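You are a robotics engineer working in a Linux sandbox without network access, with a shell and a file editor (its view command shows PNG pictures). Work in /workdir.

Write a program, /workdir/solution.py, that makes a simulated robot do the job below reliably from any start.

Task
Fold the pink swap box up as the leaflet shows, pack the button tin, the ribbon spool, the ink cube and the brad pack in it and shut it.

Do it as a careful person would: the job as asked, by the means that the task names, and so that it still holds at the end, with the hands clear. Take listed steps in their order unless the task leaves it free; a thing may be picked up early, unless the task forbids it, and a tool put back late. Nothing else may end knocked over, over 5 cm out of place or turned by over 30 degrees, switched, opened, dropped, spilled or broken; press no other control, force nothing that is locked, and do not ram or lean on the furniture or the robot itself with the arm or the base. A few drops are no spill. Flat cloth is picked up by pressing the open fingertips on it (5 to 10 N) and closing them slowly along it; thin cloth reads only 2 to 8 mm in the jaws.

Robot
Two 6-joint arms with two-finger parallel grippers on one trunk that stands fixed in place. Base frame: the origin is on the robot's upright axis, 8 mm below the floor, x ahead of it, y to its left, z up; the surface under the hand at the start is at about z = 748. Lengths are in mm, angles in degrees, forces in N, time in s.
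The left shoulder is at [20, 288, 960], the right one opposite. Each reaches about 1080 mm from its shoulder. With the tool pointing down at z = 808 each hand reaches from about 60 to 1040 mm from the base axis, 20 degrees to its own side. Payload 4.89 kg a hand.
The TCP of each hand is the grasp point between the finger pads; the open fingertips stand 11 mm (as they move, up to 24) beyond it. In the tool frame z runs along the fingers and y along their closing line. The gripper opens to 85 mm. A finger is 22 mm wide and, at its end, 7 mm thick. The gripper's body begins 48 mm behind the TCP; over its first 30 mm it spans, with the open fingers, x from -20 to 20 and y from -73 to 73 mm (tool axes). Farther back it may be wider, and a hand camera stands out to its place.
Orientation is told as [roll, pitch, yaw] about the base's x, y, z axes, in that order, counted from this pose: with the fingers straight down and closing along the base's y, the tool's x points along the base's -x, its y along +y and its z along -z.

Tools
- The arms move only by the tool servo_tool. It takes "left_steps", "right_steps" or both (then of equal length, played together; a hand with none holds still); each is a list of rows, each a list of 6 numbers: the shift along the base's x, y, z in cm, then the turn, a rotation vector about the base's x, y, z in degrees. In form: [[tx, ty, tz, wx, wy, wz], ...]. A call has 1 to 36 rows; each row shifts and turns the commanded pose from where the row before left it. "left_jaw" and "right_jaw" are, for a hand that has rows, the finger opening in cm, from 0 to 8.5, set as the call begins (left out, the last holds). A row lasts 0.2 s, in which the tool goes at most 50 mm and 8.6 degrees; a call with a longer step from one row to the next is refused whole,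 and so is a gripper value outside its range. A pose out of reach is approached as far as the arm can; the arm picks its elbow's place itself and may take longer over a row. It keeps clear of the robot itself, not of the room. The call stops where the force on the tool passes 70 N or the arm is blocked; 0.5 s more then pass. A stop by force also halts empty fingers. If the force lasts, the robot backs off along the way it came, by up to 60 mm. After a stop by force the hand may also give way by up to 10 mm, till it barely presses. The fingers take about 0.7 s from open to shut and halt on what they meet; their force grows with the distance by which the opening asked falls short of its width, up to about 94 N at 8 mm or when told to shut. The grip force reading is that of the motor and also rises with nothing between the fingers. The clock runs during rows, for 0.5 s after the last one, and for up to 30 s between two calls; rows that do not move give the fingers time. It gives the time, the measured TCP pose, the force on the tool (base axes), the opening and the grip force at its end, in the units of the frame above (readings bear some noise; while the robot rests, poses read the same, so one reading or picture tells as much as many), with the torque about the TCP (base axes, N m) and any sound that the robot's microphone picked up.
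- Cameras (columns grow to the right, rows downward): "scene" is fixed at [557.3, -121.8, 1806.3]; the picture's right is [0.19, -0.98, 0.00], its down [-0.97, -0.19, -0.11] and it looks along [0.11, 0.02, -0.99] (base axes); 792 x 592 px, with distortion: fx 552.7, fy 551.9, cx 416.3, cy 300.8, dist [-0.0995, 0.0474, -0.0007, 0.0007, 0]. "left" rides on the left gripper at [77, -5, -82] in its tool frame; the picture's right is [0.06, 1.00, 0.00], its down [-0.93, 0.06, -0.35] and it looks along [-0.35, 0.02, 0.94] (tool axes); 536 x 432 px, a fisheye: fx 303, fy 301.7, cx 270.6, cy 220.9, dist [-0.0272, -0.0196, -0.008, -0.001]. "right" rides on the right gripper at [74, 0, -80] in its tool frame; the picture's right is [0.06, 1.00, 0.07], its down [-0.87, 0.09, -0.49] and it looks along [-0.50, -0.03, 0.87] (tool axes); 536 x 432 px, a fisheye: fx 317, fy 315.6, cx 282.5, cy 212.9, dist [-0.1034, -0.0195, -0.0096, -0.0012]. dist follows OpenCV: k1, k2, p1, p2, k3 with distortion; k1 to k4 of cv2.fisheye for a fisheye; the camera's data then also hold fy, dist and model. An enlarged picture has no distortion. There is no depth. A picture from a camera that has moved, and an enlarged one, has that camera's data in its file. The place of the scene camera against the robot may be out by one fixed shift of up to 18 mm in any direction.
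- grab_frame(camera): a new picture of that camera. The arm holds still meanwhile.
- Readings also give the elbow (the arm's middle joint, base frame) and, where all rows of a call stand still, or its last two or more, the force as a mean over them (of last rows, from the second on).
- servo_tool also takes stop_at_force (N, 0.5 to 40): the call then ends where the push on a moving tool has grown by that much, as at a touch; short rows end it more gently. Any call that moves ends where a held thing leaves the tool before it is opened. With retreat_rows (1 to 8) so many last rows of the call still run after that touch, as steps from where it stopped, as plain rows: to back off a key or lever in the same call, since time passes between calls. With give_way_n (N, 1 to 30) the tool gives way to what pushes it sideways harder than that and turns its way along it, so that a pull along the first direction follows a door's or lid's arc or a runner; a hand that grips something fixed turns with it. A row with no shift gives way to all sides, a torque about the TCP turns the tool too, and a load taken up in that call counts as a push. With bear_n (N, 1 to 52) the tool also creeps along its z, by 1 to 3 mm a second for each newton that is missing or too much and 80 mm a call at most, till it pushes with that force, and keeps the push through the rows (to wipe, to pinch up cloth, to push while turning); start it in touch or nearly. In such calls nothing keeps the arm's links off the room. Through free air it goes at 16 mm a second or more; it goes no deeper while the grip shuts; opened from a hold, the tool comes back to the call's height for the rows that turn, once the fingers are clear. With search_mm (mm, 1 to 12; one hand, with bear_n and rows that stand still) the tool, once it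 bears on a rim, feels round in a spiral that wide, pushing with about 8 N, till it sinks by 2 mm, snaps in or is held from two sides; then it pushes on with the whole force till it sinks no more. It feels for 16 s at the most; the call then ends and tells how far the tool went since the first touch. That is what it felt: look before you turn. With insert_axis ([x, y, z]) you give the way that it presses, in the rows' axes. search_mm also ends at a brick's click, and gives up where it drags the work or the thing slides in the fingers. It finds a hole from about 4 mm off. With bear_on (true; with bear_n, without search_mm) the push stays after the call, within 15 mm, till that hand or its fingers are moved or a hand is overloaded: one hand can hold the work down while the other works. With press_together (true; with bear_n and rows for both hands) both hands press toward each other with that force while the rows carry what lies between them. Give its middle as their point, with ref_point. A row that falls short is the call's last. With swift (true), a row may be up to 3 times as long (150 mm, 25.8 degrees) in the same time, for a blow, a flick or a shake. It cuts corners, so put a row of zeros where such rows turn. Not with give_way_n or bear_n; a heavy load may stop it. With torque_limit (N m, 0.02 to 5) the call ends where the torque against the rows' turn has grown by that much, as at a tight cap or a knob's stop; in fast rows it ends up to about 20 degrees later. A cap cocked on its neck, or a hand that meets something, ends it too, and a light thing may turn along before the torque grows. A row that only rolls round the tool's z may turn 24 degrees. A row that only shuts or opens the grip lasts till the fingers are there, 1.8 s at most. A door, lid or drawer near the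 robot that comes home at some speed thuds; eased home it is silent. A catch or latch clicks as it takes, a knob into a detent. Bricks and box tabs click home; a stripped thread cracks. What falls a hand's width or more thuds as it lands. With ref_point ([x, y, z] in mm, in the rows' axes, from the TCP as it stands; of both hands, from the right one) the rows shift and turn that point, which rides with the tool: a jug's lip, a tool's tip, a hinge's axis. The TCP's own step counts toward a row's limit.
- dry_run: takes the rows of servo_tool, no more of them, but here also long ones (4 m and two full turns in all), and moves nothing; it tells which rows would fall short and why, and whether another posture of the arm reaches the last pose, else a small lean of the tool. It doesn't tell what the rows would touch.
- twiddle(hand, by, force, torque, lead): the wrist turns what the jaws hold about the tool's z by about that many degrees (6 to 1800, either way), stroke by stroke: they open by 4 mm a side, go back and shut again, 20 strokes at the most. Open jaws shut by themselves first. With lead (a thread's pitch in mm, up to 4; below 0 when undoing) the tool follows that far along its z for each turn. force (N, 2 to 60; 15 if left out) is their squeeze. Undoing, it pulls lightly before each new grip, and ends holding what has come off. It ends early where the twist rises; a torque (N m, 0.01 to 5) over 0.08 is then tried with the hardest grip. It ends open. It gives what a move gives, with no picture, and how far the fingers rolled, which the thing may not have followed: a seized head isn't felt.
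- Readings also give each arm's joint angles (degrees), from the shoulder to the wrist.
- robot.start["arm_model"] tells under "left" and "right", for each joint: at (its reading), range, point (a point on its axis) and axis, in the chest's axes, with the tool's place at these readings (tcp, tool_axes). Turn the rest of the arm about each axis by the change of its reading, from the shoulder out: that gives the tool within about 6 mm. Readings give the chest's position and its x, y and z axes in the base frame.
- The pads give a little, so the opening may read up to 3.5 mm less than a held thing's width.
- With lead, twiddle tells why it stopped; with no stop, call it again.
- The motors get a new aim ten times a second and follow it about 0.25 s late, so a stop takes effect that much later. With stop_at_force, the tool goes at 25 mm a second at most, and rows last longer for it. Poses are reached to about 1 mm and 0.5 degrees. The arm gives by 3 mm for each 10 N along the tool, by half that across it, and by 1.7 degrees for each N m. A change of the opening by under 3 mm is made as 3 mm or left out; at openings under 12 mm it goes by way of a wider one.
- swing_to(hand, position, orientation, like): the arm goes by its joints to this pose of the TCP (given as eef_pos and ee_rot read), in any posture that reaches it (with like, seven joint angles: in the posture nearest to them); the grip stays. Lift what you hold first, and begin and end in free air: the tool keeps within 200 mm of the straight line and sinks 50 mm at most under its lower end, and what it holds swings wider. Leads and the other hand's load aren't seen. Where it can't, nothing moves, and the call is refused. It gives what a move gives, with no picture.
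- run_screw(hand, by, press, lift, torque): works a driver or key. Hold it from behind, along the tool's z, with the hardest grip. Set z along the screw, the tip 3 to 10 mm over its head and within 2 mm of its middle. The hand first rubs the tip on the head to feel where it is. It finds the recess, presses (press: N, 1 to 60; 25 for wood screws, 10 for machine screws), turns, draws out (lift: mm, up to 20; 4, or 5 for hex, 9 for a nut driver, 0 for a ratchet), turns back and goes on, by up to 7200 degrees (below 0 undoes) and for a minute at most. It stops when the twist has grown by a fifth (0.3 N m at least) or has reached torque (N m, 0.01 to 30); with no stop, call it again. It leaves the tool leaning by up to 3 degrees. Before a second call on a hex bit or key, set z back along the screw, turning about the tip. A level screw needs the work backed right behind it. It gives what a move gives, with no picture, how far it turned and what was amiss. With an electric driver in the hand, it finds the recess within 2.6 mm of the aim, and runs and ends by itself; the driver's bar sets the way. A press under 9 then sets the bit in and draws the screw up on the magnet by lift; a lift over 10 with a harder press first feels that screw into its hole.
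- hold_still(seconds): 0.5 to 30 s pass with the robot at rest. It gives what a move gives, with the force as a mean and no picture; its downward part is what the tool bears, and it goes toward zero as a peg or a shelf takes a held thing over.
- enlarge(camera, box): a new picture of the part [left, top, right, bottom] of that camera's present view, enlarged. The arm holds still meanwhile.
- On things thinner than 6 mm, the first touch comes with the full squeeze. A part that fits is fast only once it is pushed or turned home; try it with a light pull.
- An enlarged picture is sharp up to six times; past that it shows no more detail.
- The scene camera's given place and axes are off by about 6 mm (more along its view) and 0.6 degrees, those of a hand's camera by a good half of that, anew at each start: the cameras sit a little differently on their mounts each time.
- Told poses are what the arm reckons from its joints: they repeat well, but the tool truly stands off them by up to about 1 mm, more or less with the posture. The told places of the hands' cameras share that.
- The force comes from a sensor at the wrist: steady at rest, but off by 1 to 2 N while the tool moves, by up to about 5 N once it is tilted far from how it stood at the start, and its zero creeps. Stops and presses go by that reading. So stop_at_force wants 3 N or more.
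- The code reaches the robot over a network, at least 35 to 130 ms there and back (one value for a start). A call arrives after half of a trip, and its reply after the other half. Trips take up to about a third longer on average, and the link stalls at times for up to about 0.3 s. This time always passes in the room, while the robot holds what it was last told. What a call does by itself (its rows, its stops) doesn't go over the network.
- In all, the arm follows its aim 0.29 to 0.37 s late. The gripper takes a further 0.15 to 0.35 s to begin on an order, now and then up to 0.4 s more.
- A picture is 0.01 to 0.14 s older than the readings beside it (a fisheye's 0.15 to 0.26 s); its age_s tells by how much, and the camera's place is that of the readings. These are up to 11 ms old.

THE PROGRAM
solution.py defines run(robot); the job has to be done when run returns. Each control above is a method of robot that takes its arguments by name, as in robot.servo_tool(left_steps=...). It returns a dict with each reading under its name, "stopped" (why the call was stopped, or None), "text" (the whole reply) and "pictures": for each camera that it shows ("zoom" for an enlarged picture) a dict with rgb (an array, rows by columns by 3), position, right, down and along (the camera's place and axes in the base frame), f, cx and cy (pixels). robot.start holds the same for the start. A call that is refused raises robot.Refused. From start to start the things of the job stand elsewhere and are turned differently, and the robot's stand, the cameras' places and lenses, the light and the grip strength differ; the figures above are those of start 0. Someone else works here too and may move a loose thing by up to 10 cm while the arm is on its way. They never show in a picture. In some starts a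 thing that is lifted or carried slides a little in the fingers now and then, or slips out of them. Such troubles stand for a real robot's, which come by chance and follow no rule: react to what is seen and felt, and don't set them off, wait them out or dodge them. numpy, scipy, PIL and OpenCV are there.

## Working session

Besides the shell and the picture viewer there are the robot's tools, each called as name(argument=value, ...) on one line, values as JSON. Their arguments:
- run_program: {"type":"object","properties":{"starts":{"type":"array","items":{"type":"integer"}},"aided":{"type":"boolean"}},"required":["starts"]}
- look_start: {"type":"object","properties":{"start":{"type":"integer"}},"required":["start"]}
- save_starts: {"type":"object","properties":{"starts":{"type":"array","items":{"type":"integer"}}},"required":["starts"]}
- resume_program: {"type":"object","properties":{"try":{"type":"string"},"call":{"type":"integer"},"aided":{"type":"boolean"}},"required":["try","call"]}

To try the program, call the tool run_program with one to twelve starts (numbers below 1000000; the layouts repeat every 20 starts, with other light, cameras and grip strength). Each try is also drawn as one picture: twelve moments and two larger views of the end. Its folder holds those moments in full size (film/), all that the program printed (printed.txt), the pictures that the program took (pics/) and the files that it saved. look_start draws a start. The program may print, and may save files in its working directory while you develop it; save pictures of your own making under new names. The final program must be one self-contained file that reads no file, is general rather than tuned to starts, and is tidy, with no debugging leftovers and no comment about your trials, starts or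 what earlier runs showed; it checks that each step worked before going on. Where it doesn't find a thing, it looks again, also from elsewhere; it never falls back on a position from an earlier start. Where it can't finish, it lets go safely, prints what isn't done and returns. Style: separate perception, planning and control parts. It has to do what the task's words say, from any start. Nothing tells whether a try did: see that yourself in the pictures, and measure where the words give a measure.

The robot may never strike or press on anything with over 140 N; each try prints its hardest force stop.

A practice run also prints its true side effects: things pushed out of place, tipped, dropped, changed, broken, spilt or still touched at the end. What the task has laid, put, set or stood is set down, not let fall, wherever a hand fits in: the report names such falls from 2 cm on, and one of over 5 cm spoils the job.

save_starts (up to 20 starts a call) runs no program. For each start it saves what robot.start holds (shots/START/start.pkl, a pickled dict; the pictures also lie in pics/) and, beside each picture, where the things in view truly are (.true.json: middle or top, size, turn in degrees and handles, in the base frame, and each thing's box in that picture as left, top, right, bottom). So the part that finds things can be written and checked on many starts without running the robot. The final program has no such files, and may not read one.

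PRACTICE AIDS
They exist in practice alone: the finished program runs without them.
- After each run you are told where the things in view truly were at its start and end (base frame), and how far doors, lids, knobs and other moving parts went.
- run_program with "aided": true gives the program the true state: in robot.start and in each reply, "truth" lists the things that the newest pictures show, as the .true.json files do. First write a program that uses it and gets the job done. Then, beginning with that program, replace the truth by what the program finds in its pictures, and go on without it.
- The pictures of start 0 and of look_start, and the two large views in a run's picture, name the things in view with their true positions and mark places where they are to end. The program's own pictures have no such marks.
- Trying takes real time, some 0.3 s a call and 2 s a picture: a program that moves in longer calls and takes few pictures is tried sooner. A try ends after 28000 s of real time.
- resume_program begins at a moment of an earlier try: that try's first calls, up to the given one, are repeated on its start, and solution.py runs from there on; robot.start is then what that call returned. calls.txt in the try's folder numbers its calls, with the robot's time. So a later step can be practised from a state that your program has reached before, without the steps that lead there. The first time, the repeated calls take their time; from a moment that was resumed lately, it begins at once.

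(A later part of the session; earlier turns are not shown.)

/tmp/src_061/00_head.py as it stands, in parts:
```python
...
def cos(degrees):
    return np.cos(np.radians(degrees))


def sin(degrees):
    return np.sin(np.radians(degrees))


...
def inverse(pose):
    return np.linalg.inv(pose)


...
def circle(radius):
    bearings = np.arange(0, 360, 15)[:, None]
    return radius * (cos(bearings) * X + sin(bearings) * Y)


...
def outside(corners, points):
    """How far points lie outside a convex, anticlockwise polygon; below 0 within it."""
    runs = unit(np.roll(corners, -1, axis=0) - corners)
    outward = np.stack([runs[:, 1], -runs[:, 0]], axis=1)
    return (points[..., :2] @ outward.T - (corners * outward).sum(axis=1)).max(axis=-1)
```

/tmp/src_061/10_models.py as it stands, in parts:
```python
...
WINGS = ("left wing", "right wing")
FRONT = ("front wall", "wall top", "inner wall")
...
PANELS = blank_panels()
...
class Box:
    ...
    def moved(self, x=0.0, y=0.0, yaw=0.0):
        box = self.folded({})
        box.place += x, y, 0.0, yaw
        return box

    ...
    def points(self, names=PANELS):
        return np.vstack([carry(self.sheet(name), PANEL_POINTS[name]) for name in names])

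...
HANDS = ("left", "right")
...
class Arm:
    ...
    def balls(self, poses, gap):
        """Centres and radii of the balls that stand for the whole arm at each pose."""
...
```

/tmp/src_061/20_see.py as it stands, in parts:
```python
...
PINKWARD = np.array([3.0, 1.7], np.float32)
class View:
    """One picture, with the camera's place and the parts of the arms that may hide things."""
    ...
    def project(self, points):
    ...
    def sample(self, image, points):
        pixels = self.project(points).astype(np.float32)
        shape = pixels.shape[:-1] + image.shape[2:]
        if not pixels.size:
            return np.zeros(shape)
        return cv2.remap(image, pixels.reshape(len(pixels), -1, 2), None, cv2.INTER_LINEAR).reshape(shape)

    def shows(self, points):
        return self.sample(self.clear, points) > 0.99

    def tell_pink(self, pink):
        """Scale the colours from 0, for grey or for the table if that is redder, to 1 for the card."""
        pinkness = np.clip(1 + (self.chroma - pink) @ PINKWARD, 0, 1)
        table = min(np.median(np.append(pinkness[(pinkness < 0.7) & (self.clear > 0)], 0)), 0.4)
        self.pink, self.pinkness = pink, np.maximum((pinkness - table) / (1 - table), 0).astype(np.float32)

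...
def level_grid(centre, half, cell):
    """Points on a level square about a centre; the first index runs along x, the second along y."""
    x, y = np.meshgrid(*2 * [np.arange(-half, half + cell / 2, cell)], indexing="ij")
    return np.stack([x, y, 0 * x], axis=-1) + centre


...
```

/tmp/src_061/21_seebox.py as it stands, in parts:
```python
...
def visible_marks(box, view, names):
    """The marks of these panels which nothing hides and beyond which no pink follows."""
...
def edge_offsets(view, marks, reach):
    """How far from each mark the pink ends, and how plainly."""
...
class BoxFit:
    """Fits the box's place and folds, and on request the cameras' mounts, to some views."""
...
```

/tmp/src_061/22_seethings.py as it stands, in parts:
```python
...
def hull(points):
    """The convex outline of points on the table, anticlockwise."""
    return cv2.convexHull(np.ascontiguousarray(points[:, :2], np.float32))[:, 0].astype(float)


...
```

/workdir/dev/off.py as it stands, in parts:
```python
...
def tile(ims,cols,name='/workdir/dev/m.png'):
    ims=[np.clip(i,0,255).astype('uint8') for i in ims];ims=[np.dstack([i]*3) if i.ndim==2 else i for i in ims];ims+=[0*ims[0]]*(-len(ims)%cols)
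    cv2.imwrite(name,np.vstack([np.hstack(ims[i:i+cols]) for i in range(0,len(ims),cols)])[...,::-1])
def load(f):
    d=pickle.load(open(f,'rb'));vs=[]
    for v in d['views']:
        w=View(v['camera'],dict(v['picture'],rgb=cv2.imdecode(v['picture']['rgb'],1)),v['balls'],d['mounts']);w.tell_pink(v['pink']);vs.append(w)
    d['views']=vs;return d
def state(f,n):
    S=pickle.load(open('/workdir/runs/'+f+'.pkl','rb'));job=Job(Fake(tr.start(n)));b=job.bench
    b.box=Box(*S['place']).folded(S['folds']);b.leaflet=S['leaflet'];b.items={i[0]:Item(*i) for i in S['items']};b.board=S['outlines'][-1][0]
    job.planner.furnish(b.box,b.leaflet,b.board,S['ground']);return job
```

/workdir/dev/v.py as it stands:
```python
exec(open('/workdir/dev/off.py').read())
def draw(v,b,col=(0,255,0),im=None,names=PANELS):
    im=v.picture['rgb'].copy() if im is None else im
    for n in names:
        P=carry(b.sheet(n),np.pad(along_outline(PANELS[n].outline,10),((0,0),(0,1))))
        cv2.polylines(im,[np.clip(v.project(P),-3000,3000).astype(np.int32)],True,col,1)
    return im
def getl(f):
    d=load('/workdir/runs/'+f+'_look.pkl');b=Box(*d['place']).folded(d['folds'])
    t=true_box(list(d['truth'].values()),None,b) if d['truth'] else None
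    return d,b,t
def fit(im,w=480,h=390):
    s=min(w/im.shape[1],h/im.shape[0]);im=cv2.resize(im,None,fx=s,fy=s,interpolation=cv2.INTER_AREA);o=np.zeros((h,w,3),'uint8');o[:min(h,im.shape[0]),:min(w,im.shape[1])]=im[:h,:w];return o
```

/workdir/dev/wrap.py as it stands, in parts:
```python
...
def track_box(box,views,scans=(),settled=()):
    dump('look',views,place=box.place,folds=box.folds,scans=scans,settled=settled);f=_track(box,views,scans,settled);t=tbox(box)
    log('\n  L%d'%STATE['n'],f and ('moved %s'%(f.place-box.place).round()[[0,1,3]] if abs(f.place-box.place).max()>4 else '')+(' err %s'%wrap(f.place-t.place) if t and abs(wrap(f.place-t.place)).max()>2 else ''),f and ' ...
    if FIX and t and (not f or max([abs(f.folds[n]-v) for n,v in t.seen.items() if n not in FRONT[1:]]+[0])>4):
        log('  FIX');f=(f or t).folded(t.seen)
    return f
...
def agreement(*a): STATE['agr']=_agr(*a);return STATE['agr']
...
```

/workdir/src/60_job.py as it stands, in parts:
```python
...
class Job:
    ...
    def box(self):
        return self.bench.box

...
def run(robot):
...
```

```bash
cd /workdir && cat src/20_see.py src/21_seebox.py; ls runs/062_start26/pics | grep png | tail -50 | tr '\n' ' '
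```

```text
# ======================================================================================
# Perception: pictures
# ======================================================================================

PINKWARD = np.array([3.0, 1.7], np.float32)


class View:
    """One picture, with the camera's place and the parts of the arms that may hide things."""

    def __init__(self, camera, picture, balls, mounts):
        self.camera, self.picture, self.balls, self.mounts = camera, picture, balls, mounts
        self.rgb = cv2.GaussianBlur(picture["rgb"].astype(np.float32), (0, 0), 0.7)
        self.told = np.eye(4)
        self.told[:3] = np.column_stack([picture[key] for key in ("right", "down", "along", "position")])
        self.clear = self.unmasked()
        self.chroma, self.pink, self.pinkness = chroma(self.rgb), None, None

    @property
    def pose(self):
        """The told pose, put right by what has been found out about this camera's mount."""
        error = self.mounts[self.camera].reshape(2, 3)
        move, spin = error @ self.told[:3, :3] if self.camera == "scene" else error
        return self.told @ shift(*move) @ turn(spin)

    def project(self, points):
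        x, y, z = np.moveaxis(carry(inverse(self.pose), points), -1, 0)
        lens, spread = self.picture, np.maximum(np.hypot(x, y), 1e-9)
        k = np.zeros(5) if lens.get("dist") is None else lens["dist"]
        angle = np.arctan2(spread, z)
        if lens.get("model") == "fisheye":
            scale = np.where(angle < 1.1, angle * np.polyval([*k[3::-1], 1], angle ** 2), 9) / spread
            u, v = x * scale, y * scale
        else:
            x, y = (np.tan(np.minimum(angle, 1.2)) / spread * part for part in (x, y))
            square = x * x + y * y
            scale = np.polyval([k[4], k[1], k[0], 1], np.minimum(square, 1.3))
            u = x * scale + 2 * k[2] * x * y + k[3] * (square + 2 * x * x)
            v = y * scale + 2 * k[3] * x * y + k[2] * (square + 2 * y * y)
        return np.stack([lens["f"] * u + lens["cx"], (lens.get("fy") or lens["f"]) * v + lens["cy"]], axis=-1)

    def unmasked(self):
        """1 where the picture shows the room, 0 where it shows the robot or the lens's dark rim."""
        clear = np.ones(self.rgb.shape[:2], np.float32)
        ring = np.arange(0, 360, 15)[:, None]
        if self.picture.get("model") == "fisheye":
            rim = self.project(carry(self.pose, sin(54) * (cos(ring) * X + sin(ring) * Y) + cos(54) * Z))
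            clear = cv2.fillPoly(0 * clear, [rim.astype(np.int32)], 1.0)
        eye = self.pose[:3, 3]
        for centre, radius in zip(*self.balls):
            sight = unit(centre - eye)
            if np.linalg.norm(centre - eye) > 2 * radius and sight @ self.pose[:3, 2] > 0.3:
                side = unit(np.cross(sight, self.pose[:3, 0]))
                rim = self.project(centre + (radius + 3) * (cos(ring) * side + sin(ring) * np.cross(sight, side)))
                cv2.fillPoly(clear, [np.clip(rim, -5000, 5000).astype(np.int32)], 0.0)
        return clear

    def sample(self, image, points):
        pixels = self.project(points).astype(np.float32)
        shape = pixels.shape[:-1] + image.shape[2:]
        if not pixels.size:
            return np.zeros(shape)
        return cv2.remap(image, pixels.reshape(len(pixels), -1, 2), None, cv2.INTER_LINEAR).reshape(shape)

    def shows(self, points):
        return self.sample(self.clear, points) > 0.99

    def tell_pink(self, pink):
        """Scale the colours from 0, for grey or for the table if that is redder, to 1 for the card."""
        pinkness = np.clip(1 + (self.chroma - pink) @ PINKWARD, 0, 1)
        table = min(np.median(np.append(pinkness[(pinkness < 0.7) & (self.clear > 0)], 0)), 0.4)
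        self.pink, self.pinkness = pink, np.maximum((pinkness - table) / (1 - table), 0).astype(np.float32)

    def cast(self, points, height):
        """Where the lines of sight through the points meet a level plane."""
        eye = self.pose[:3, 3]
        return eye + (points - eye) * (height - eye[2]) / np.minimum(points[..., 2:] - eye[2], -20)


def level_grid(centre, half, cell):
    """Points on a level square about a centre; the first index runs along x, the second along y."""
    x, y = np.meshgrid(*2 * [np.arange(-half, half + cell / 2, cell)], indexing="ij")
    return np.stack([x, y, 0 * x], axis=-1) + centre


def chroma(rgb):
    """Redness and blueness, which hardly change with the brightness."""
    logs = np.log(rgb + 6)
    return np.stack([logs[..., 0] - logs[..., 1], logs[..., 2] - logs[..., 1]], axis=-1)


def blur(image, cells):
    return cv2.GaussianBlur(image.astype(np.float32), (0, 0), cells)


def correlate(image, kernel):
    return cv2.filter2D(image.astype(np.float32), -1, kernel.astype(np.float32),
                        borderType=cv2.BORDER_CONSTANT)


def peak(image):
    return np.unravel_index(image.argmax(), image.shape)


# ======================================================================================
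# Perception: the box
# ======================================================================================
# The card's faces are pink and its cut edges grey, so the model is fitted to the lines
# along which pink ends.

SURE = 0.55
Rim = namedtuple("Rim", "flat outward cut")
Marks = namedtuple("Marks", "panel flat place across along")


def panel_rim(name, stride=8.0):
    corners = np.pad(PANELS[name].outline, ((0, 0), (0, 1)))
    flat, outward = [], []
    for start, end in zip(corners, np.roll(corners, -1, axis=0)):
        count = int(np.linalg.norm(end - start) / stride)
        flat += [start + (end - start) * (k + 0.5) / count for k in range(count)]
        outward += [np.cross(unit(end - start), Z)] * count
    flat, outward = np.array(flat), np.array(outward)
    joined = [other for other in PANELS if other == PANELS[name].parent or name == PANELS[other].parent]
    crease = np.any([on_panel(other, flat + outward) for other in joined], axis=0)
    return Rim(flat + outward * crease[:, None], outward, ~crease)


RIMS = {name: panel_rim(name) for name in PANELS}


def family(names):
    """The panels and all that hang on them."""
    children = [name for name in PANELS if PANELS[name].parent in names and name not in names]
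    return family([*names, *children]) if children else list(names)


def first_hit(sheets, eye, points):
    """How far behind each point its line of sight first meets card; infinite if it meets none."""
    depth = np.full(len(points), np.inf)
    for name, sheet in sheets.items():
        start, ends = carry(inverse(sheet), eye), carry(inverse(sheet), points)
        part = start[2] / (start[2] - ends[:, 2] + 1e-9)
        hit = on_panel(name, start + part[:, None] * (ends - start)) & (part > 0)
        depth = np.where(hit, np.minimum(depth, part), depth)
    return (depth - 1) * np.linalg.norm(points - eye, axis=1)


def rim_marks(sheets, eye):
    """Marks round the faces that a camera sees, and how wide the cut edge beside each looks."""
    parts = []
    for name, sheet in sheets.items():
        rim = RIMS[name]
        flat = rim.flat + Z * CARD / 2 * np.sign((eye - sheet[:3, 3]) @ sheet[:3, 2])
        place, outward = carry(sheet, flat), rim.outward @ sheet[:3, :3].T
        sight, along = unit(place - eye), np.cross(sheet[:3, 2], outward)
        across = unit(np.cross(along, sight))
        face = (across * outward).sum(axis=1, keepdims=True)
        edge = -CARD * rim.cut * (sight * outward).sum(axis=1)
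        columns = np.full(len(flat), list(PANELS).index(name)), flat, place, across * np.sign(face), along, edge
        parts.append([column[np.abs(face[:, 0]) > 0.1] for column in columns])
    *columns, edge = map(np.concatenate, zip(*parts))
    return Marks(*columns), edge


def visible_marks(box, view, names):
    """The marks of these panels which nothing hides and beyond which no pink follows."""
    sheets, eye = {name: box.sheet(name) for name in PANELS}, view.pose[:3, 3]
    marks, edge = rim_marks({name: sheets[name] for name in names}, eye)
    inner, outer = marks.place - 2.5 * marks.across, marks.place + 4 * marks.across
    within, beyond = first_hit(sheets, eye, np.vstack([inner, outer])).reshape(2, -1)
    keep = (within > -8) & (np.isinf(beyond) | (beyond > 0) & (edge > 1.5))
    keep &= view.shows(inner) & view.shows(outer)
    return Marks(*(column[keep] for column in marks))


def edge_offsets(view, marks, reach):
    """How far from each mark the pink ends, and how plainly."""
    offsets = np.arange(-reach - 2, reach + 2.1, 0.5)
    probes = (marks.place[:, None, None] + offsets[:, None] * marks.across[:, None, None]
              + np.array([-3, -1, 1, 3])[:, None, None] * marks.along[:, None, None])
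    profile = view.sample(view.pinkness, probes).mean(axis=1)
    fall = -8 * ndimage.gaussian_filter1d(profile, 2.0, order=1, mode="nearest")
    best = (fall * np.exp(-0.5 * (offsets / reach) ** 2))[:, 1:-1].argmax(axis=1)
    before, top, after = (fall[np.arange(len(best)), best + k] for k in range(3))
    fraction = np.clip(0.5 * (after - before) / np.maximum(2 * top - before - after, 1e-6), -2, 2)
    return offsets[best + 1] + 0.5 * fraction, top


class BoxFit:
    """Fits the box's place and folds, and on request the cameras' mounts, to some views."""

    def __init__(self, box, views, folds=(), names=PANELS, height=0.05, mounts=()):
        self.box, self.views, self.names = box.moved(), views, names
        self.folds, self.cameras = list(folds), list(mounts)
        loose = {"scene": [8.0, 8.0, 10.0, 0.6, 0.6, 0.6]}
        self.slack = np.hstack([[50, 50, height, 20], [15] * len(folds)]
                               + [loose.get(camera, [3.5] * 3 + [0.35] * 3) for camera in self.cameras])
        known = [box.place, [box.folds[name] for name in folds]]
        self.values = np.hstack(known + [views[0].mounts[camera] for camera in self.cameras])
        self.prior = np.hstack(known + [np.zeros(6)] * len(self.cameras))

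    def apply(self, values):
        self.box.place, folds, mounts = np.split(values, [4, 4 + len(self.folds)])
        self.box.folds.update(zip(self.folds, folds))
        self.views[0].mounts.update(zip(self.cameras, mounts.reshape(-1, 6)))

    def misses(self, values, matches):
        self.apply(values)
        sheets = np.array([self.box.sheet(name) for name in PANELS])
        misses = []
        for view, marks, target, normal in matches:
            sheet = sheets[marks.panel]
            place = np.einsum("kij,kj->ki", sheet[:, :3, :3], marks.flat) + sheet[:, :3, 3]
            misses.append(((view.project(place) - target) * normal).sum(axis=1))
        return np.concatenate(misses)

    def step(self, reach):
        matches, plain = [], []
        for view in self.views:
            marks = visible_marks(self.box, view, self.names)
            offset, fall = edge_offsets(view, marks, reach)
            pixel = view.project(marks.place)
            normal = view.project(marks.place + marks.across) - pixel
            matches.append((view, marks, pixel + offset[:, None] * normal,
                            normal / (normal ** 2).sum(axis=1, keepdims=True)))
            plain.append(np.clip(4 * fall - 0.5, 0, 1))
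        miss = self.misses(self.values, matches)
        slopes = np.array([self.misses(self.values + nudge, matches) - miss
                           for nudge in 0.01 * np.eye(len(self.values))]) / 0.01
        weighted = slopes * np.concatenate(plain) / (1 + (3 * miss / reach) ** 2) / 4
        self.values = self.values - np.linalg.solve(
            weighted @ slopes.T + np.diag(self.slack ** -2.0),
            weighted @ miss + (self.values - self.prior) / self.slack ** 2)
        self.apply(self.values)

    def run(self, reaches=(8, 5, 3, 3)):
        for reach in reaches:
            self.step(reach)
        return self.box


def agreement(box, views, names=PANELS):
    """The share of these panels' rims at which the pictures show the pink to end."""
    found = [edge_offsets(view, visible_marks(box, view, names), 4) for view in views]
    offset, fall = map(np.concatenate, zip(*found))
    return ((np.abs(offset) < 2.5) & (fall > 0.15)).sum() / (len(fall) + 3)


def rim_scores(sheets, view, probe):
    """For each shape that some panels may take, how plainly the pink ends at their rims."""
    scores = 0.0
    for name, sheet in sheets.items():
        axes, normal = sheet[:, :3, :3].transpose(0, 2, 1), sheet[:, None, :3, 2]
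        middle, outward = RIMS[name].flat @ axes + sheet[:, None, :3, 3], RIMS[name].outward @ axes
        sight = middle - view.pose[:3, 3]
        side = -np.sign((sight * normal).sum(axis=-1, keepdims=True))
        across = side * unit(np.cross(sight, np.cross(normal, outward)))
        place = middle + side * normal * CARD / 2
        inner, outer = place - (probe + 0.5) * across, place + probe * across
        fall = view.sample(view.pinkness, inner) - view.sample(view.pinkness, outer)
        scores += (fall * view.shows(place)).sum(axis=1)
    return scores


def cover_scores(box, sheets, view, shrink=4):
    """For each shape that some panels may take, the area of pink less other colours that they add."""
    def outlines(name, sheet):
        rim = np.pad(along_outline(PANELS[name].outline, 60.0), ((0, 0), (0, 1)))
        pixels = view.project(rim @ sheet[:, :3, :3].transpose(0, 2, 1) + sheet[:, None, :3, 3])
        return np.rint(np.clip(pixels, -4000, 4000) / shrink).astype(np.int32)

    def filled(polygons):
        mask = np.zeros(gain.shape, np.float32)
        for polygon in polygons:
            cv2.fillPoly(mask, [polygon], 1.0)
        return mask

    gain = ((2 * view.pinkness - 1) * view.clear)[::shrink, ::shrink]
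    gain = gain * (1 - filled(outlines(name, box.sheet(name)[None])[0] for name in PANELS if name not in sheets))
    cell = shrink * np.linalg.norm(view.pose[:3, 3] - box.place[:3]) / view.picture["f"]
    shapes = zip(*(outlines(name, sheet) for name, sheet in sheets.items()))
    return cell ** 2 * np.array([np.vdot(gain, filled(polygons)) for polygons in shapes])


def scan_folds(box, views, ranges):
    """Try out all the given fold angles and keep those which agree best with the pictures.

    Where these tell little, the angles that the model has already are preferred.
    """
    names = family(ranges)
    extent = max(sum(PANELS[name].length for name in names if name not in WINGS + EARS), 50)
    probe = max(1.5, extent * np.radians(max(angles.step for angles in ranges.values())) / 2)
    shapes = [box.folded(dict(zip(ranges, angles))) for angles in itertools.product(*ranges.values())]
    sheets = {name: np.array([shape.sheet(name) for shape in shapes]) for name in names}
    scores = sum(rim_scores(sheets, view, probe) + cover_scores(box, sheets, view) / 100 for view in views)
    surprise = np.array([max(abs(shape.folds[name] - box.folds[name]) for name in ranges) for shape in shapes])
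    return shapes[(scores + 3 * np.exp(-(surprise / 12) ** 2)).argmax()]


def lid_fold(box, views):
    """The fold of a nearly shut lid: that at which all views agree best on where its label is."""
    label = level_grid(PANEL_POINTS["lid"].mean(axis=0) - CARD / 2 * Z, 64, 1.5)

    def likeness(fold):
        points = carry(box.folded({"lid": fold}).sheet("lid"), label)
        prints = [(view.sample(view.pinkness, points) - 0.5) * view.shows(points) for view in views]
        return sum(np.vdot(*pair) for pair in itertools.combinations(prints, 2))

    return max(range(60, 102), key=likeness)


def search_box(box, views, half, yaws, cell=4.0):
    """Find the box in its present shape anywhere within half of its place."""
    grid = level_grid(box.place[:3], half + 340, cell)
    fields = []
    for view in views:
        slope = np.array(np.gradient(blur(view.sample(view.chroma @ PINKWARD, grid), 1.5)))
        slope *= ndimage.binary_erosion(view.shows(grid), iterations=3) / np.hypot(np.hypot(*slope), 0.1)
        fields.append(-blur(np.gradient(slope[0], axis=0) + np.gradient(slope[1], axis=1), 1.0))
    best = -np.inf, box
    for yaw in yaws:
        shape, score = box.moved(yaw=yaw), 0.0
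        for view, field in zip(views, fields):
            shadow = np.zeros((181, 181), np.float32)
            for name, panel in PANELS.items():
                corners = view.cast(carry(shape.sheet(name), np.pad(panel.outline, ((0, 0), (0, 1)))), box.place[2])
                cv2.fillPoly(shadow, [np.rint((corners - box.place[:3])[:, 1::-1] / cell + 90).astype(np.int32)], 1.0)
            score = score + correlate(field, shadow)
        if score.max() > best[0]:
            best = score.max(), shape.moved(*(grid[peak(score)] - box.place[:3])[:2])
    return best[1]


def track_box(box, views, scans=(), settled=()):
    """Bring the model up to date; None if the box is lost.

    The scans give the folds that may have changed much; the settled ones cannot have changed.
    """
    loose = family([name for ranges in scans for name in ranges])
    firm = [name for name in PANELS if name not in loose]
    bent = [name for name in firm if abs(box.folds.get(name, 0)) > 10 and name not in settled]
    found = BoxFit(box, views, bent, firm).run((10, 6, 3))
    if agreement(found, views, firm) < SURE:
        found = BoxFit(search_box(box, views, 140, range(-60, 61, 4)), views, bent, firm).run((10, 6, 3))
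        if agreement(found, views, firm) < SURE:
            return None
    for ranges in scans:
        found = scan_folds(found, views, ranges)
    return BoxFit(found, views, bent + [name for name in loose if name not in settled]).run()


255_zoom.png 256_zoom.png 257_zoom.png 260_left.png 261_right.png 278_zoom.png 279_zoom.png 288_zoom.png 289_zoom.png 298_zoom.png 299_zoom.png 303_zoom.png 304_zoom.png 318_zoom.png 319_zoom.png 320_zoom.png 324_right.png 331_left.png 332_right.png 342_zoom.png 343_zoom.png 344_zoom.png 346_scene.png 349_right.png 356_left.png 357_right.png 367_zoom.png 368_zoom.png 369_zoom.png 371_scene.png 374_right.png 381_left.png 382_right.png 392_zoom.png 393_zoom.png 394_zoom.png 396_scene.png 399_right.png 406_left.png 407_right.png 417_zoom.png 418_zoom.png 419_zoom.png 421_scene.png 424_right.png 431_left.png 432_right.png 442_zoom.png 443_zoom.png 444_zoom.png 
```

```bash
cd /workdir && python3 -c "
exec(open('dev/v.py').read())
tile([fit(cv2.imread('runs/062_start26/pics/'+n+'.png')[...,::-1]) for n in ('331_left','332_right','346_scene')],3)"; cat src/22_seethings.py
```

```text
# ======================================================================================
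# Perception: the supplies, their board and the leaflet
# ======================================================================================
# A tint is a chroma less that of the card in the same camera, which cancels the colour cast.

Kind = namedtuple("Kind", "tint cover round width length")
Item = namedtuple("Item", "name place yaw")
ITEM_HEIGHT, BOARD = 19.5, 6.0
SUPPLIES = {
    "button tin": Kind((-0.27, -0.14), 0.65, True, 46.0, 46.0),
    "ribbon spool": Kind((0.50, -0.22), 0.25, True, 42.0, 42.0),
    "ink cube": Kind((0.14, 0.62), 0.5, False, 34.5, 34.5),
    "brad pack": Kind((-0.80, -0.45), 0.5, False, 34.0, 52.0),
}
OTHER_TINTS = (0.0, 0.0), (0.22, 0.04), (-0.14, -0.27), (-0.15, -0.45), (0.05, -0.35)


def colour_masks(tints):
    """For each supply, where its tint is the nearest of all known ones."""
    known = np.array([kind.tint for kind in SUPPLIES.values()] + list(OTHER_TINTS), np.float32)
    nearest = ((tints[..., None, :] - known) ** 2).sum(axis=-1).argmin(axis=-1)
    return {name: nearest == index for index, name in enumerate(SUPPLIES)}


def roundness(rgb, diameter, cell):
    """How well edges on all sides of each cell make up a circle of about this size."""
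    dx, dy = np.gradient(blur(np.log(rgb + 6), 1.0 / cell), cell, axis=(0, 1))
    power = (dx * dx + dy * dy).sum(axis=-1) + 0.04 ** 2
    straight, skew = (dx * dx - dy * dy).sum(axis=-1) / power, (2 * dx * dy).sum(axis=-1) / power
    x, y, _ = np.moveaxis(level_grid(np.zeros(3), 30, cell), -1, 0)
    bearing, best = atan2(y, x), 0.0
    for radius in diameter * np.array([0.37, 0.41, 0.45, 0.49, 0.53]):
        arcs = [np.exp(-0.5 * ((np.hypot(x, y) - radius) / 1.1) ** 2) * (cos(bearing - middle) > 0.8)
                for middle in range(0, 360, 45)]
        parts = np.array([correlate(straight, arc * cos(2 * bearing) / arc.sum())
                          + correlate(skew, arc * sin(2 * bearing) / arc.sum()) for arc in arcs])
        best = np.maximum(best, parts.mean(axis=0) - parts.std(axis=0))
    return best


def find_item(view, name, centre, half):
    """Look for a supply whose foot is about level with the centre; None if it isn't seen."""
    kind, cell = SUPPLIES[name], 1.0 if half < 200 else 1.5
    rise = ITEM_HEIGHT * Z * (1.0 if kind.round else 0.5)
    grid = level_grid(centre + rise, half + 30, cell)
    coloured = colour_masks(blur(view.sample(view.chroma, grid), 1.0) - view.pink)[name]
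    seen = ndimage.minimum_filter(view.shows(grid), int(kind.length / cell), mode="constant")
    share = ndimage.uniform_filter(coloured.astype(np.float32), int(0.75 * kind.width / cell)) * seen
    if kind.round:
        score = roundness(view.sample(view.rgb, grid), kind.width, cell) * (share > kind.cover)
        return Item(name, grid[peak(score)] - rise, 0.0) if score.max() > 0.3 else None
    if share.max() < kind.cover:
        return None
    patch = ndimage.binary_opening(coloured, iterations=2)
    patch &= np.linalg.norm(grid - grid[peak(share)], axis=-1) < 0.9 * kind.length
    middle, (length, width), yaw = cv2.minAreaRect(grid[patch][:, :2].astype(np.float32))
    return Item(name, np.array([*middle, centre[2]]), yaw + 90 * (width > length))


def item_points(item):
    """Points round a supply's top edge."""
    kind = SUPPLIES[item.name]
    square = along_outline([(1, 1, 0), (-1, 1, 0), (-1, -1, 0), (1, -1, 0)], 0.3)
    rim = (circle(1.0) if kind.round else square) * (kind.length / 2, kind.width / 2, 0)
    return carry(shift(*item.place) @ turn(Z, item.yaw), rim + ITEM_HEIGHT * Z)


def hull(points):
    """The convex outline of points on the table, anticlockwise."""
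    return cv2.convexHull(np.ascontiguousarray(points[:, :2], np.float32))[:, 0].astype(float)


def ground_under(view, box, spots, reach=65.0):
    """The outline of the plain surface on which some spots are seen."""
    grid = level_grid((*spots.mean(axis=0)[:2], box.place[2]), 330, 3.0)
    around = carry(box.pose, circle(1.0) * (220, 320, 0) + 70 * Y)
    wood = np.median(view.sample(view.rgb, around)[view.shows(around)], axis=0)
    rgb, seen, away = blur(view.sample(view.rgb, grid), 1.0), view.shows(grid), outside(hull(spots), grid)
    looks = np.dstack([chroma(rgb), 0.15 * np.log(rgb[..., 1] + 6)])
    near = looks[seen & (away < 8)]
    ground = np.median(near[near[:, 2] > np.median(near[:, 2])], axis=0)
    table = np.append(chroma(wood), 0.15 * np.log(wood[1] + 6))
    like = np.linalg.norm(looks - ground, axis=-1) < 0.8 * np.linalg.norm(looks - table, axis=-1)
    like = ndimage.binary_closing(like & seen & (away < reach), iterations=2)
    parts = ndimage.label(ndimage.binary_opening(like, iterations=3) | (away < 8))[0]
    return hull(grid[parts == parts[peak(-away)]])


def drawings(view, box, level):
    """The pink patches that have pale paper all round them, each as points on the table's plane."""
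    grid = level_grid(box.place[:3], 660, 3.0)
    card = cKDTree(view.cast(box.points(), box.place[2]))
    pinkness = view.sample(view.pinkness, grid) * view.shows(grid)
    light = view.sample(view.rgb, grid)[..., 1]
    parts = ndimage.label(ndimage.binary_opening(ndimage.binary_closing(pinkness > level)))[0]
    areas = np.bincount(parts.ravel())
    for label in np.flatnonzero((areas > 140) & (areas < 1660)):
        patch = parts == label
        ring = ndimage.binary_dilation(patch, iterations=5) & ~ndimage.binary_dilation(patch, iterations=2)
        on_paper = np.median(pinkness[ring]) < 0.38 and np.median(light[ring]) > 1.25 * np.median(light[patch])
        if on_paper and card.query(grid[patch].mean(axis=0))[0] > 20:
            yield grid[patch]


def find_leaflet(view, box):
    """The outline of the leaflet's lower part, found by its flock of drawings; None if it isn't seen."""
    for level in (0.7, 0.45):
        patches = list(drawings(view, box, level))
        middles = np.reshape([patch.mean(axis=0) for patch in patches], (-1, 3))
        linked = np.linalg.matrix_power(np.linalg.norm(middles - middles[:, None], axis=-1) < 175, 6)
        flock = max((np.vstack(list(itertools.compress(patches, row))) for row in linked), key=len, default=[])
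        if len(flock) > 850:
            return ground_under(view, box, flock)
    return None


def find_board(view, box, items):
    spots = np.vstack([item_points(item) for item in items])
    middle = np.mean([item.place for item in items], axis=0)
    return hull(np.vstack([ground_under(view, box, spots), (middle + circle(90.0))[:, :2]]))


def find_table(view, box, outlines):
    """The outline of the table between the things on it; the flat box may overhang its edge."""
    grid = level_grid(box.place[:3], 600, 4.0)
    depth = -outside(hull(np.vstack([*outlines, box.points()[:, :2]])), grid)
    sure = depth > 48
    slope = np.gradient(np.log(blur(view.sample(view.rgb, grid), 2.0) + 6), axis=(0, 1))
    plain = (np.hypot(*slope).max(axis=-1) < 0.02) & (view.sample(view.pinkness, grid) < 0.6)
    parts = ndimage.label(ndimage.binary_opening(plain & view.shows(grid), iterations=3))[0]
    top = np.isin(parts, np.flatnonzero(np.bincount(parts[sure])[1:] > 60) + 1)
    return hull(grid[(depth > 0) & (outside(hull(grid[top | sure]), grid) < 8)])
```

View /workdir/dev/m.png

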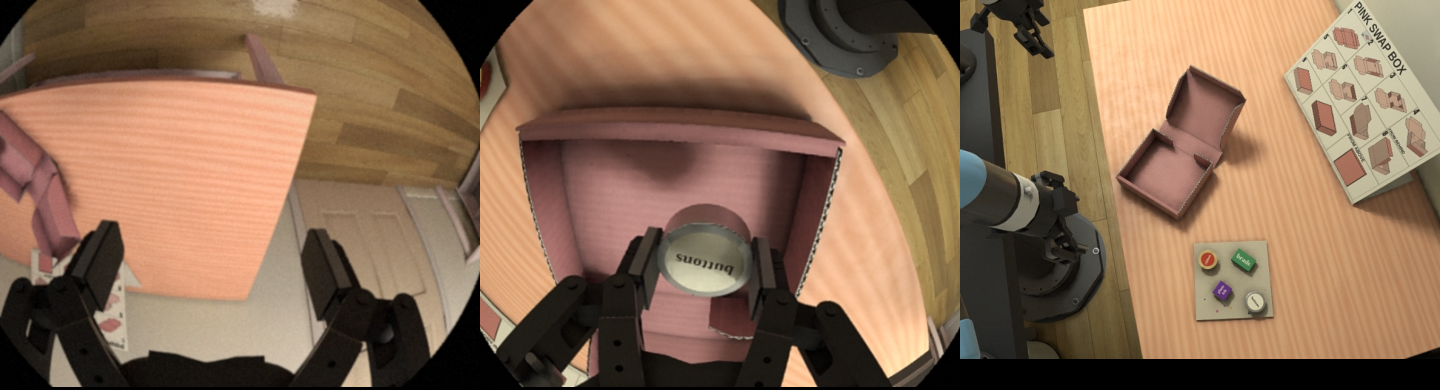

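```bash
cd /workdir && cat dev/ev.py; cat runs/062_start26/pics/332_right.json; grep -n "pinks\|tell_pink\|\.pink\b" src/*.py dev/*.py | grep -v "^dev/\(t_\|x_\)" | cut -c1-170
```

```text
exec(open('/workdir/dev/v.py').read())
from multiprocessing import Pool
SETS=eval(sys.argv[1])
def one(f):
    global SHADE,SHADEMAX,PRIOR
    d,b,t=getl(f[5:-9]);out=[]
    if not t or not d['scans'] or t.tilt>2: return None
    if any(e in d['scans'][0] for e in EARS): e,=d['scans'][0];b.folds[PANELS[e].parent]=84
    for SHADE,SHADEMAX,PRIOR in SETS:
        if d['scans'] and list(d['scans'][0])[0] in SIDES and len(d['scans'])>1: b=b.folded({e:PRIOR for e in family(list(d['scans'][0]))[1:]})
        g=track_box(b,d['views'],d['scans'],d.get('settled',()))
        out.append(g and {SHORT[n]:(round(g.folds[n]-t.seen[n]),round(t.seen[n])) for r in d['scans'] for n in r if n in t.seen})
    return f[5:-9].replace('start',''),out
R=[r for r in Pool(2).map(one,sorted(sum([glob.glob('runs/%s/*_look.pkl'%p) for p in sys.argv[2:]],[]))) if r]
for i,s in enumerate(SETS):
    E=[abs(e[0]) for f,o in R if o[i] for e in o[i].values()]
    print(s,len(E),'mean %.2f'%np.mean(E),' '.join('%s:%s'%(f,o[i] and ','.join('%s%d%+d'%(k,v[1],v[0]) for k,v in o[i].items() if abs(v[0])>7)) for f,o in R if o[i] is None or max([abs(v[0]) for v in o[i].values()]+[0])>7))
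{"position": [479.3, -95.6, 910.5], "right": [-0.7229, 0.6901, -0.0347], "down": [0.6032, 0.6547, 0.4554], "along": [0.3369, 0.3084, -0.8896], "f": 309.9, "cx": 266.8, "cy": 221.8, "fy": 308.6, "dist": [-0.0755, -0.0042, -0.0098, -0.0012], "model": "fisheye", "age_s": 0.227}src/20_see.py:17:        self.chroma, self.pink, self.pinkness = chroma(self.rgb), None, None
src/20_see.py:68:    def tell_pink(self, pink):
src/20_see.py:72:        self.pink, self.pinkness = pink, np.maximum((pinkness - table) / (1 - table), 0).astype(np.float32)
src/22_seethings.py:46:    coloured = colour_masks(blur(view.sample(view.chroma, grid), 1.0) - view.pink)[name]
src/55_eyes.py:7:        self.pinks = {camera: np.array([0.3, 0.05], np.float32) for camera in pictures}
src/55_eyes.py:13:        view.tell_pink(self.pinks[camera])
src/55_eyes.py:30:        for camera in self.pinks:
src/55_eyes.py:34:                self.pinks[camera] = np.median(samples, axis=0)
src/55_eyes.py:36:                view.tell_pink(self.pinks[camera])
dev/off.py:15:        w=View(v['camera'],dict(v['picture'],rgb=cv2.imdecode(v['picture']['rgb'],1)),v['balls'],d['mounts']);w.tell_pink(v['pink']);vs.append(w)
dev/res.py:6:    e.mounts.update(S['mounts']);e.pinks=S['pinks'];e.first_poses=S['poses'];b.box=Box(*S['place']).folded(S['folds']);b.leaflet=S['leaflet'];b.items={i[0]:I
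dev/t3.py:16:    pk=view.sample(view.pinkness,grid)*view.shows(grid);rgb=view.sample(view.rgb,grid);tint=chroma(rgb)-view.pink
dev/wrap.py:6:    vs=[dict(camera=v.camera,picture=dict(v.picture,rgb=cv2.imencode('.png',v.picture['rgb'])[1]),balls=v.balls,pink=v.pink) for v in views]
dev/wrap.py:66:            e=s.bench.eyes;pickle.dump(dict(place=s.box.place,folds=s.box.folds,settled=s.bench.settled,sides=s.sides,leaflet=s.bench.leaflet,items=[tuple(
```

```bash
cd /workdir && cat > dev/ev2.py <<'E'
exec(open('/workdir/dev/v.py').read())
from multiprocessing import Pool
def tables(run):
    d,b,t=getl(sorted(glob.glob(run+'/*_look.pkl'))[1][5:-9]);P=b.points();g=level_grid(b.place[:3],400,15).reshape(-1,3);o=outside(hull(P),g);g=g[(o>10)&(o<50)]
    return {v.camera:np.median(v.sample(v.chroma,g)[v.shows(g)],axis=0) for v in d['views']},{v.camera:v.pink for v in d['views']}
def setp(v,tab,mode):
    if mode==0: return v.tell_pink(v.pink)
    d=v.pink-tab;g=1+(v.chroma-v.pink)@PINKWARD
    if mode==1: w=d/max(d@d,.15**2)
    else: w=PINKWARD+d*max(mode/2-d@PINKWARD,0)/max(d@d,.15**2)
    v.pinkness=np.clip(np.minimum(g,1+(v.chroma-v.pink)@w),0,1).astype('f4')
M=(0,1,2)
def one(run):
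    T,K=tables(run);R={m:[] for m in M}
    for f in sorted(glob.glob(run+'/*_look.pkl'))[2:]:
        d,b,t=getl(f[5:-9])
        if not t or t.tilt>2: continue
        for m in M:
            for v in d['views']: setp(v,T[v.camera],m)
            g=track_box(b,d['views'],d['scans'],d.get('settled',()))
            R[m].append([agreement(g,d['views']),np.abs(g.place-t.place)[:2].max(),max([abs(g.folds[n]-v) for n,v in t.seen.items() if n not in FRONT[1:]+('flap',)+WINGS and n not in d['settled']]+[0])] if g else [0,9,30])
    return '%s tab %.2f |d| %.2f  '%(run[5:],1-(K['right']-T['right'])@PINKWARD,np.linalg.norm(K['right']-T['right']))+' | '.join('ag %.2f/%.2f xy %.1f/%.1f fold %.1f/%.0f'%(r[:,0].mean(),r[:,0].min(),r[:,1].mean(),r[:,1].max(),r[:,2].mean(),r[:,2].max()) for r in map(np.array,R.values()))
for r in Pool(2).imap(one,sorted(sum([glob.glob('runs/'+p) for p in sys.argv[1:]],[]))): print(r,flush=True)
E
OMP_NUM_THREADS=1 OPENBLAS_NUM_THREADS=1 python3 dev/ev2.py '062*' 061_start57 061_start28 057_start38
```

```text
057_start38 tab 0.27 |d| 0.28  ag 0.95/0.94 xy 1.6/1.6 fold 0.7/1 | ag 0.92/0.91 xy 1.5/1.6 fold 0.7/1 | ag 0.95/0.95 xy 1.5/1.6 fold 0.7/1
061_start28 tab -0.65 |d| 0.55  ag 0.93/0.83 xy 0.9/1.8 fold 2.0/6 | ag 0.93/0.83 xy 0.9/1.7 fold 2.0/6 | ag 0.93/0.83 xy 0.9/1.8 fold 2.0/6
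061_start57 tab 0.12 |d| 0.35  ag 0.92/0.84 xy 1.3/2.0 fold 2.2/7 | ag 0.93/0.85 xy 1.1/1.7 fold 2.1/6 | ag 0.92/0.83 xy 1.3/1.9 fold 2.2/7
062_start26 tab 0.53 |d| 0.22  ag 0.86/0.78 xy 0.5/0.9 fold 1.6/7 | ag 0.89/0.72 xy 0.7/1.2 fold 1.9/5 | ag 0.91/0.77 xy 0.5/0.9 fold 1.7/6
062_start29 tab 0.44 |d| 0.27  ag 0.93/0.75 xy 1.5/2.7 fold 2.0/9 | ag 0.93/0.85 xy 1.4/2.5 fold 1.5/4 | ag 0.93/0.75 xy 1.5/2.8 fold 2.0/9
062_start36 tab 0.02 |d| 0.31  ag 0.92/0.83 xy 1.6/3.1 fold 2.3/12 | ag 0.92/0.83 xy 1.4/2.9 fold 2.3/11 | ag 0.92/0.83 xy 1.6/3.1 fold 2.3/12
062_start39 tab 0.00 |d| 0.32  ag 0.90/0.82 xy 1.1/2.1 fold 2.4/6 | ag 0.91/0.83 xy 0.9/1.7 fold 2.3/5 | ag 0.90/0.82 xy 1.0/2.0 fold 2.3/6
062_start45 tab -0.34 |d| 0.41  ag 0.92/0.82 xy 1.3/2.4 fold 1.9/9 | ag 0.92/0.82 xy 1.3/2.4 fold 1.9/9 | ag 0.92/0.82 xy 1.3/2.4 fold 1.9/9
062_start58 tab -0.76 |d| 0.66  ag 0.90/0.79 xy 1.1/3.0 fold 3.2/12 | ag 0.90/0.80 xy 1.1/2.9 fold 3.2/12 | ag 0.90/0.79 xy 1.1/2.9 fold 3.2/12
```

```bash
cd /workdir && cat > dev/ev3.py <<'E'
src=open('/workdir/dev/ev2.py').read();exec(src[:src.index('M=(0,1,2)')])
import json
run='runs/062_start26';T,K=tables(run);S=pickle.load(open(run+'/state_278.pkl','rb'));job=state('062_start26/state_278',26);box=job.box
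def told(p): m=np.eye(4);m[:3]=np.column_stack([p[k] for k in ('right','down','along','position')]);return m
def views(names,gaps):
    P={n.split('_')[1]:dict(json.load(open(run+'/pics/'+n+'.json')),rgb=cv2.imread(run+'/pics/'+n+'.png')[...,::-1].copy()) for n in names}
    B=[job.rig.arms[h].balls(told(P[h])@inverse(told(S['first'][h]))@S['poses'][h],g) for h,g in zip(HANDS,gaps)];B=np.vstack([b[0] for b in B]),np.hstack([b[1] for b in B])
    V=[View(h,P[h],B,S['mounts']) for h in HANDS]
    for v in V: v.tell_pink(S['pinks'][v.camera])
    return V
V=views(['331_left','332_right'],(85,45));ims=[]
for m in (0,1,2):
    for v in V: setp(v,T[v.camera],m)
    f=BoxFit(box,V,[]).run((5,3));rng=np.random.default_rng(0);A=[]
    for k in range(30):
        a=rng.uniform(0,360);b=box.moved(*(rng.uniform(15,80)*np.array([cos(a),sin(a)])));g=BoxFit(b,V,[]).run((5,3));A.append(agreement(g,V)*(np.abs(g.place-b.place).max()<5))
    print(m,[round(agreement(f,[v]),2) for v in V],round(agreement(f,V),2),f.place-box.place,'moved',np.sort(A)[-4:]*100)
    im=np.dstack([V[1].pinkness*255]*3).astype('uint8').copy();mk=visible_marks(f,V[1],PANELS);o,fall=edge_offsets(V[1],mk,4)
    for p,ok in zip(V[1].project(mk.place),(abs(o)<2.5)&(fall>.15)): cv2.circle(im,tuple(p.astype(int).tolist()),2,(0,255,0) if ok else (255,0,0),-1)
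    ims.append(fit(im,400,322))
tile(ims,3)
E
python3 dev/ev3.py
```

```text
0 [np.float64(0.16), np.float64(0.67)] 0.34 [ 0.3  0.9 -0.  -0.1] moved [13.4 15.3 16.1 16.3]
1 [np.float64(0.61), np.float64(0.88)] 0.71 [ 0.4  1.8 -0.  -0.2] moved [18.6 23.7 24.6 28.8]
2 [np.float64(0.41), np.float64(0.88)] 0.58 [ 0.2  1.8 -0.  -0.2] moved [19.9 20.6 21.2 22.4]
```

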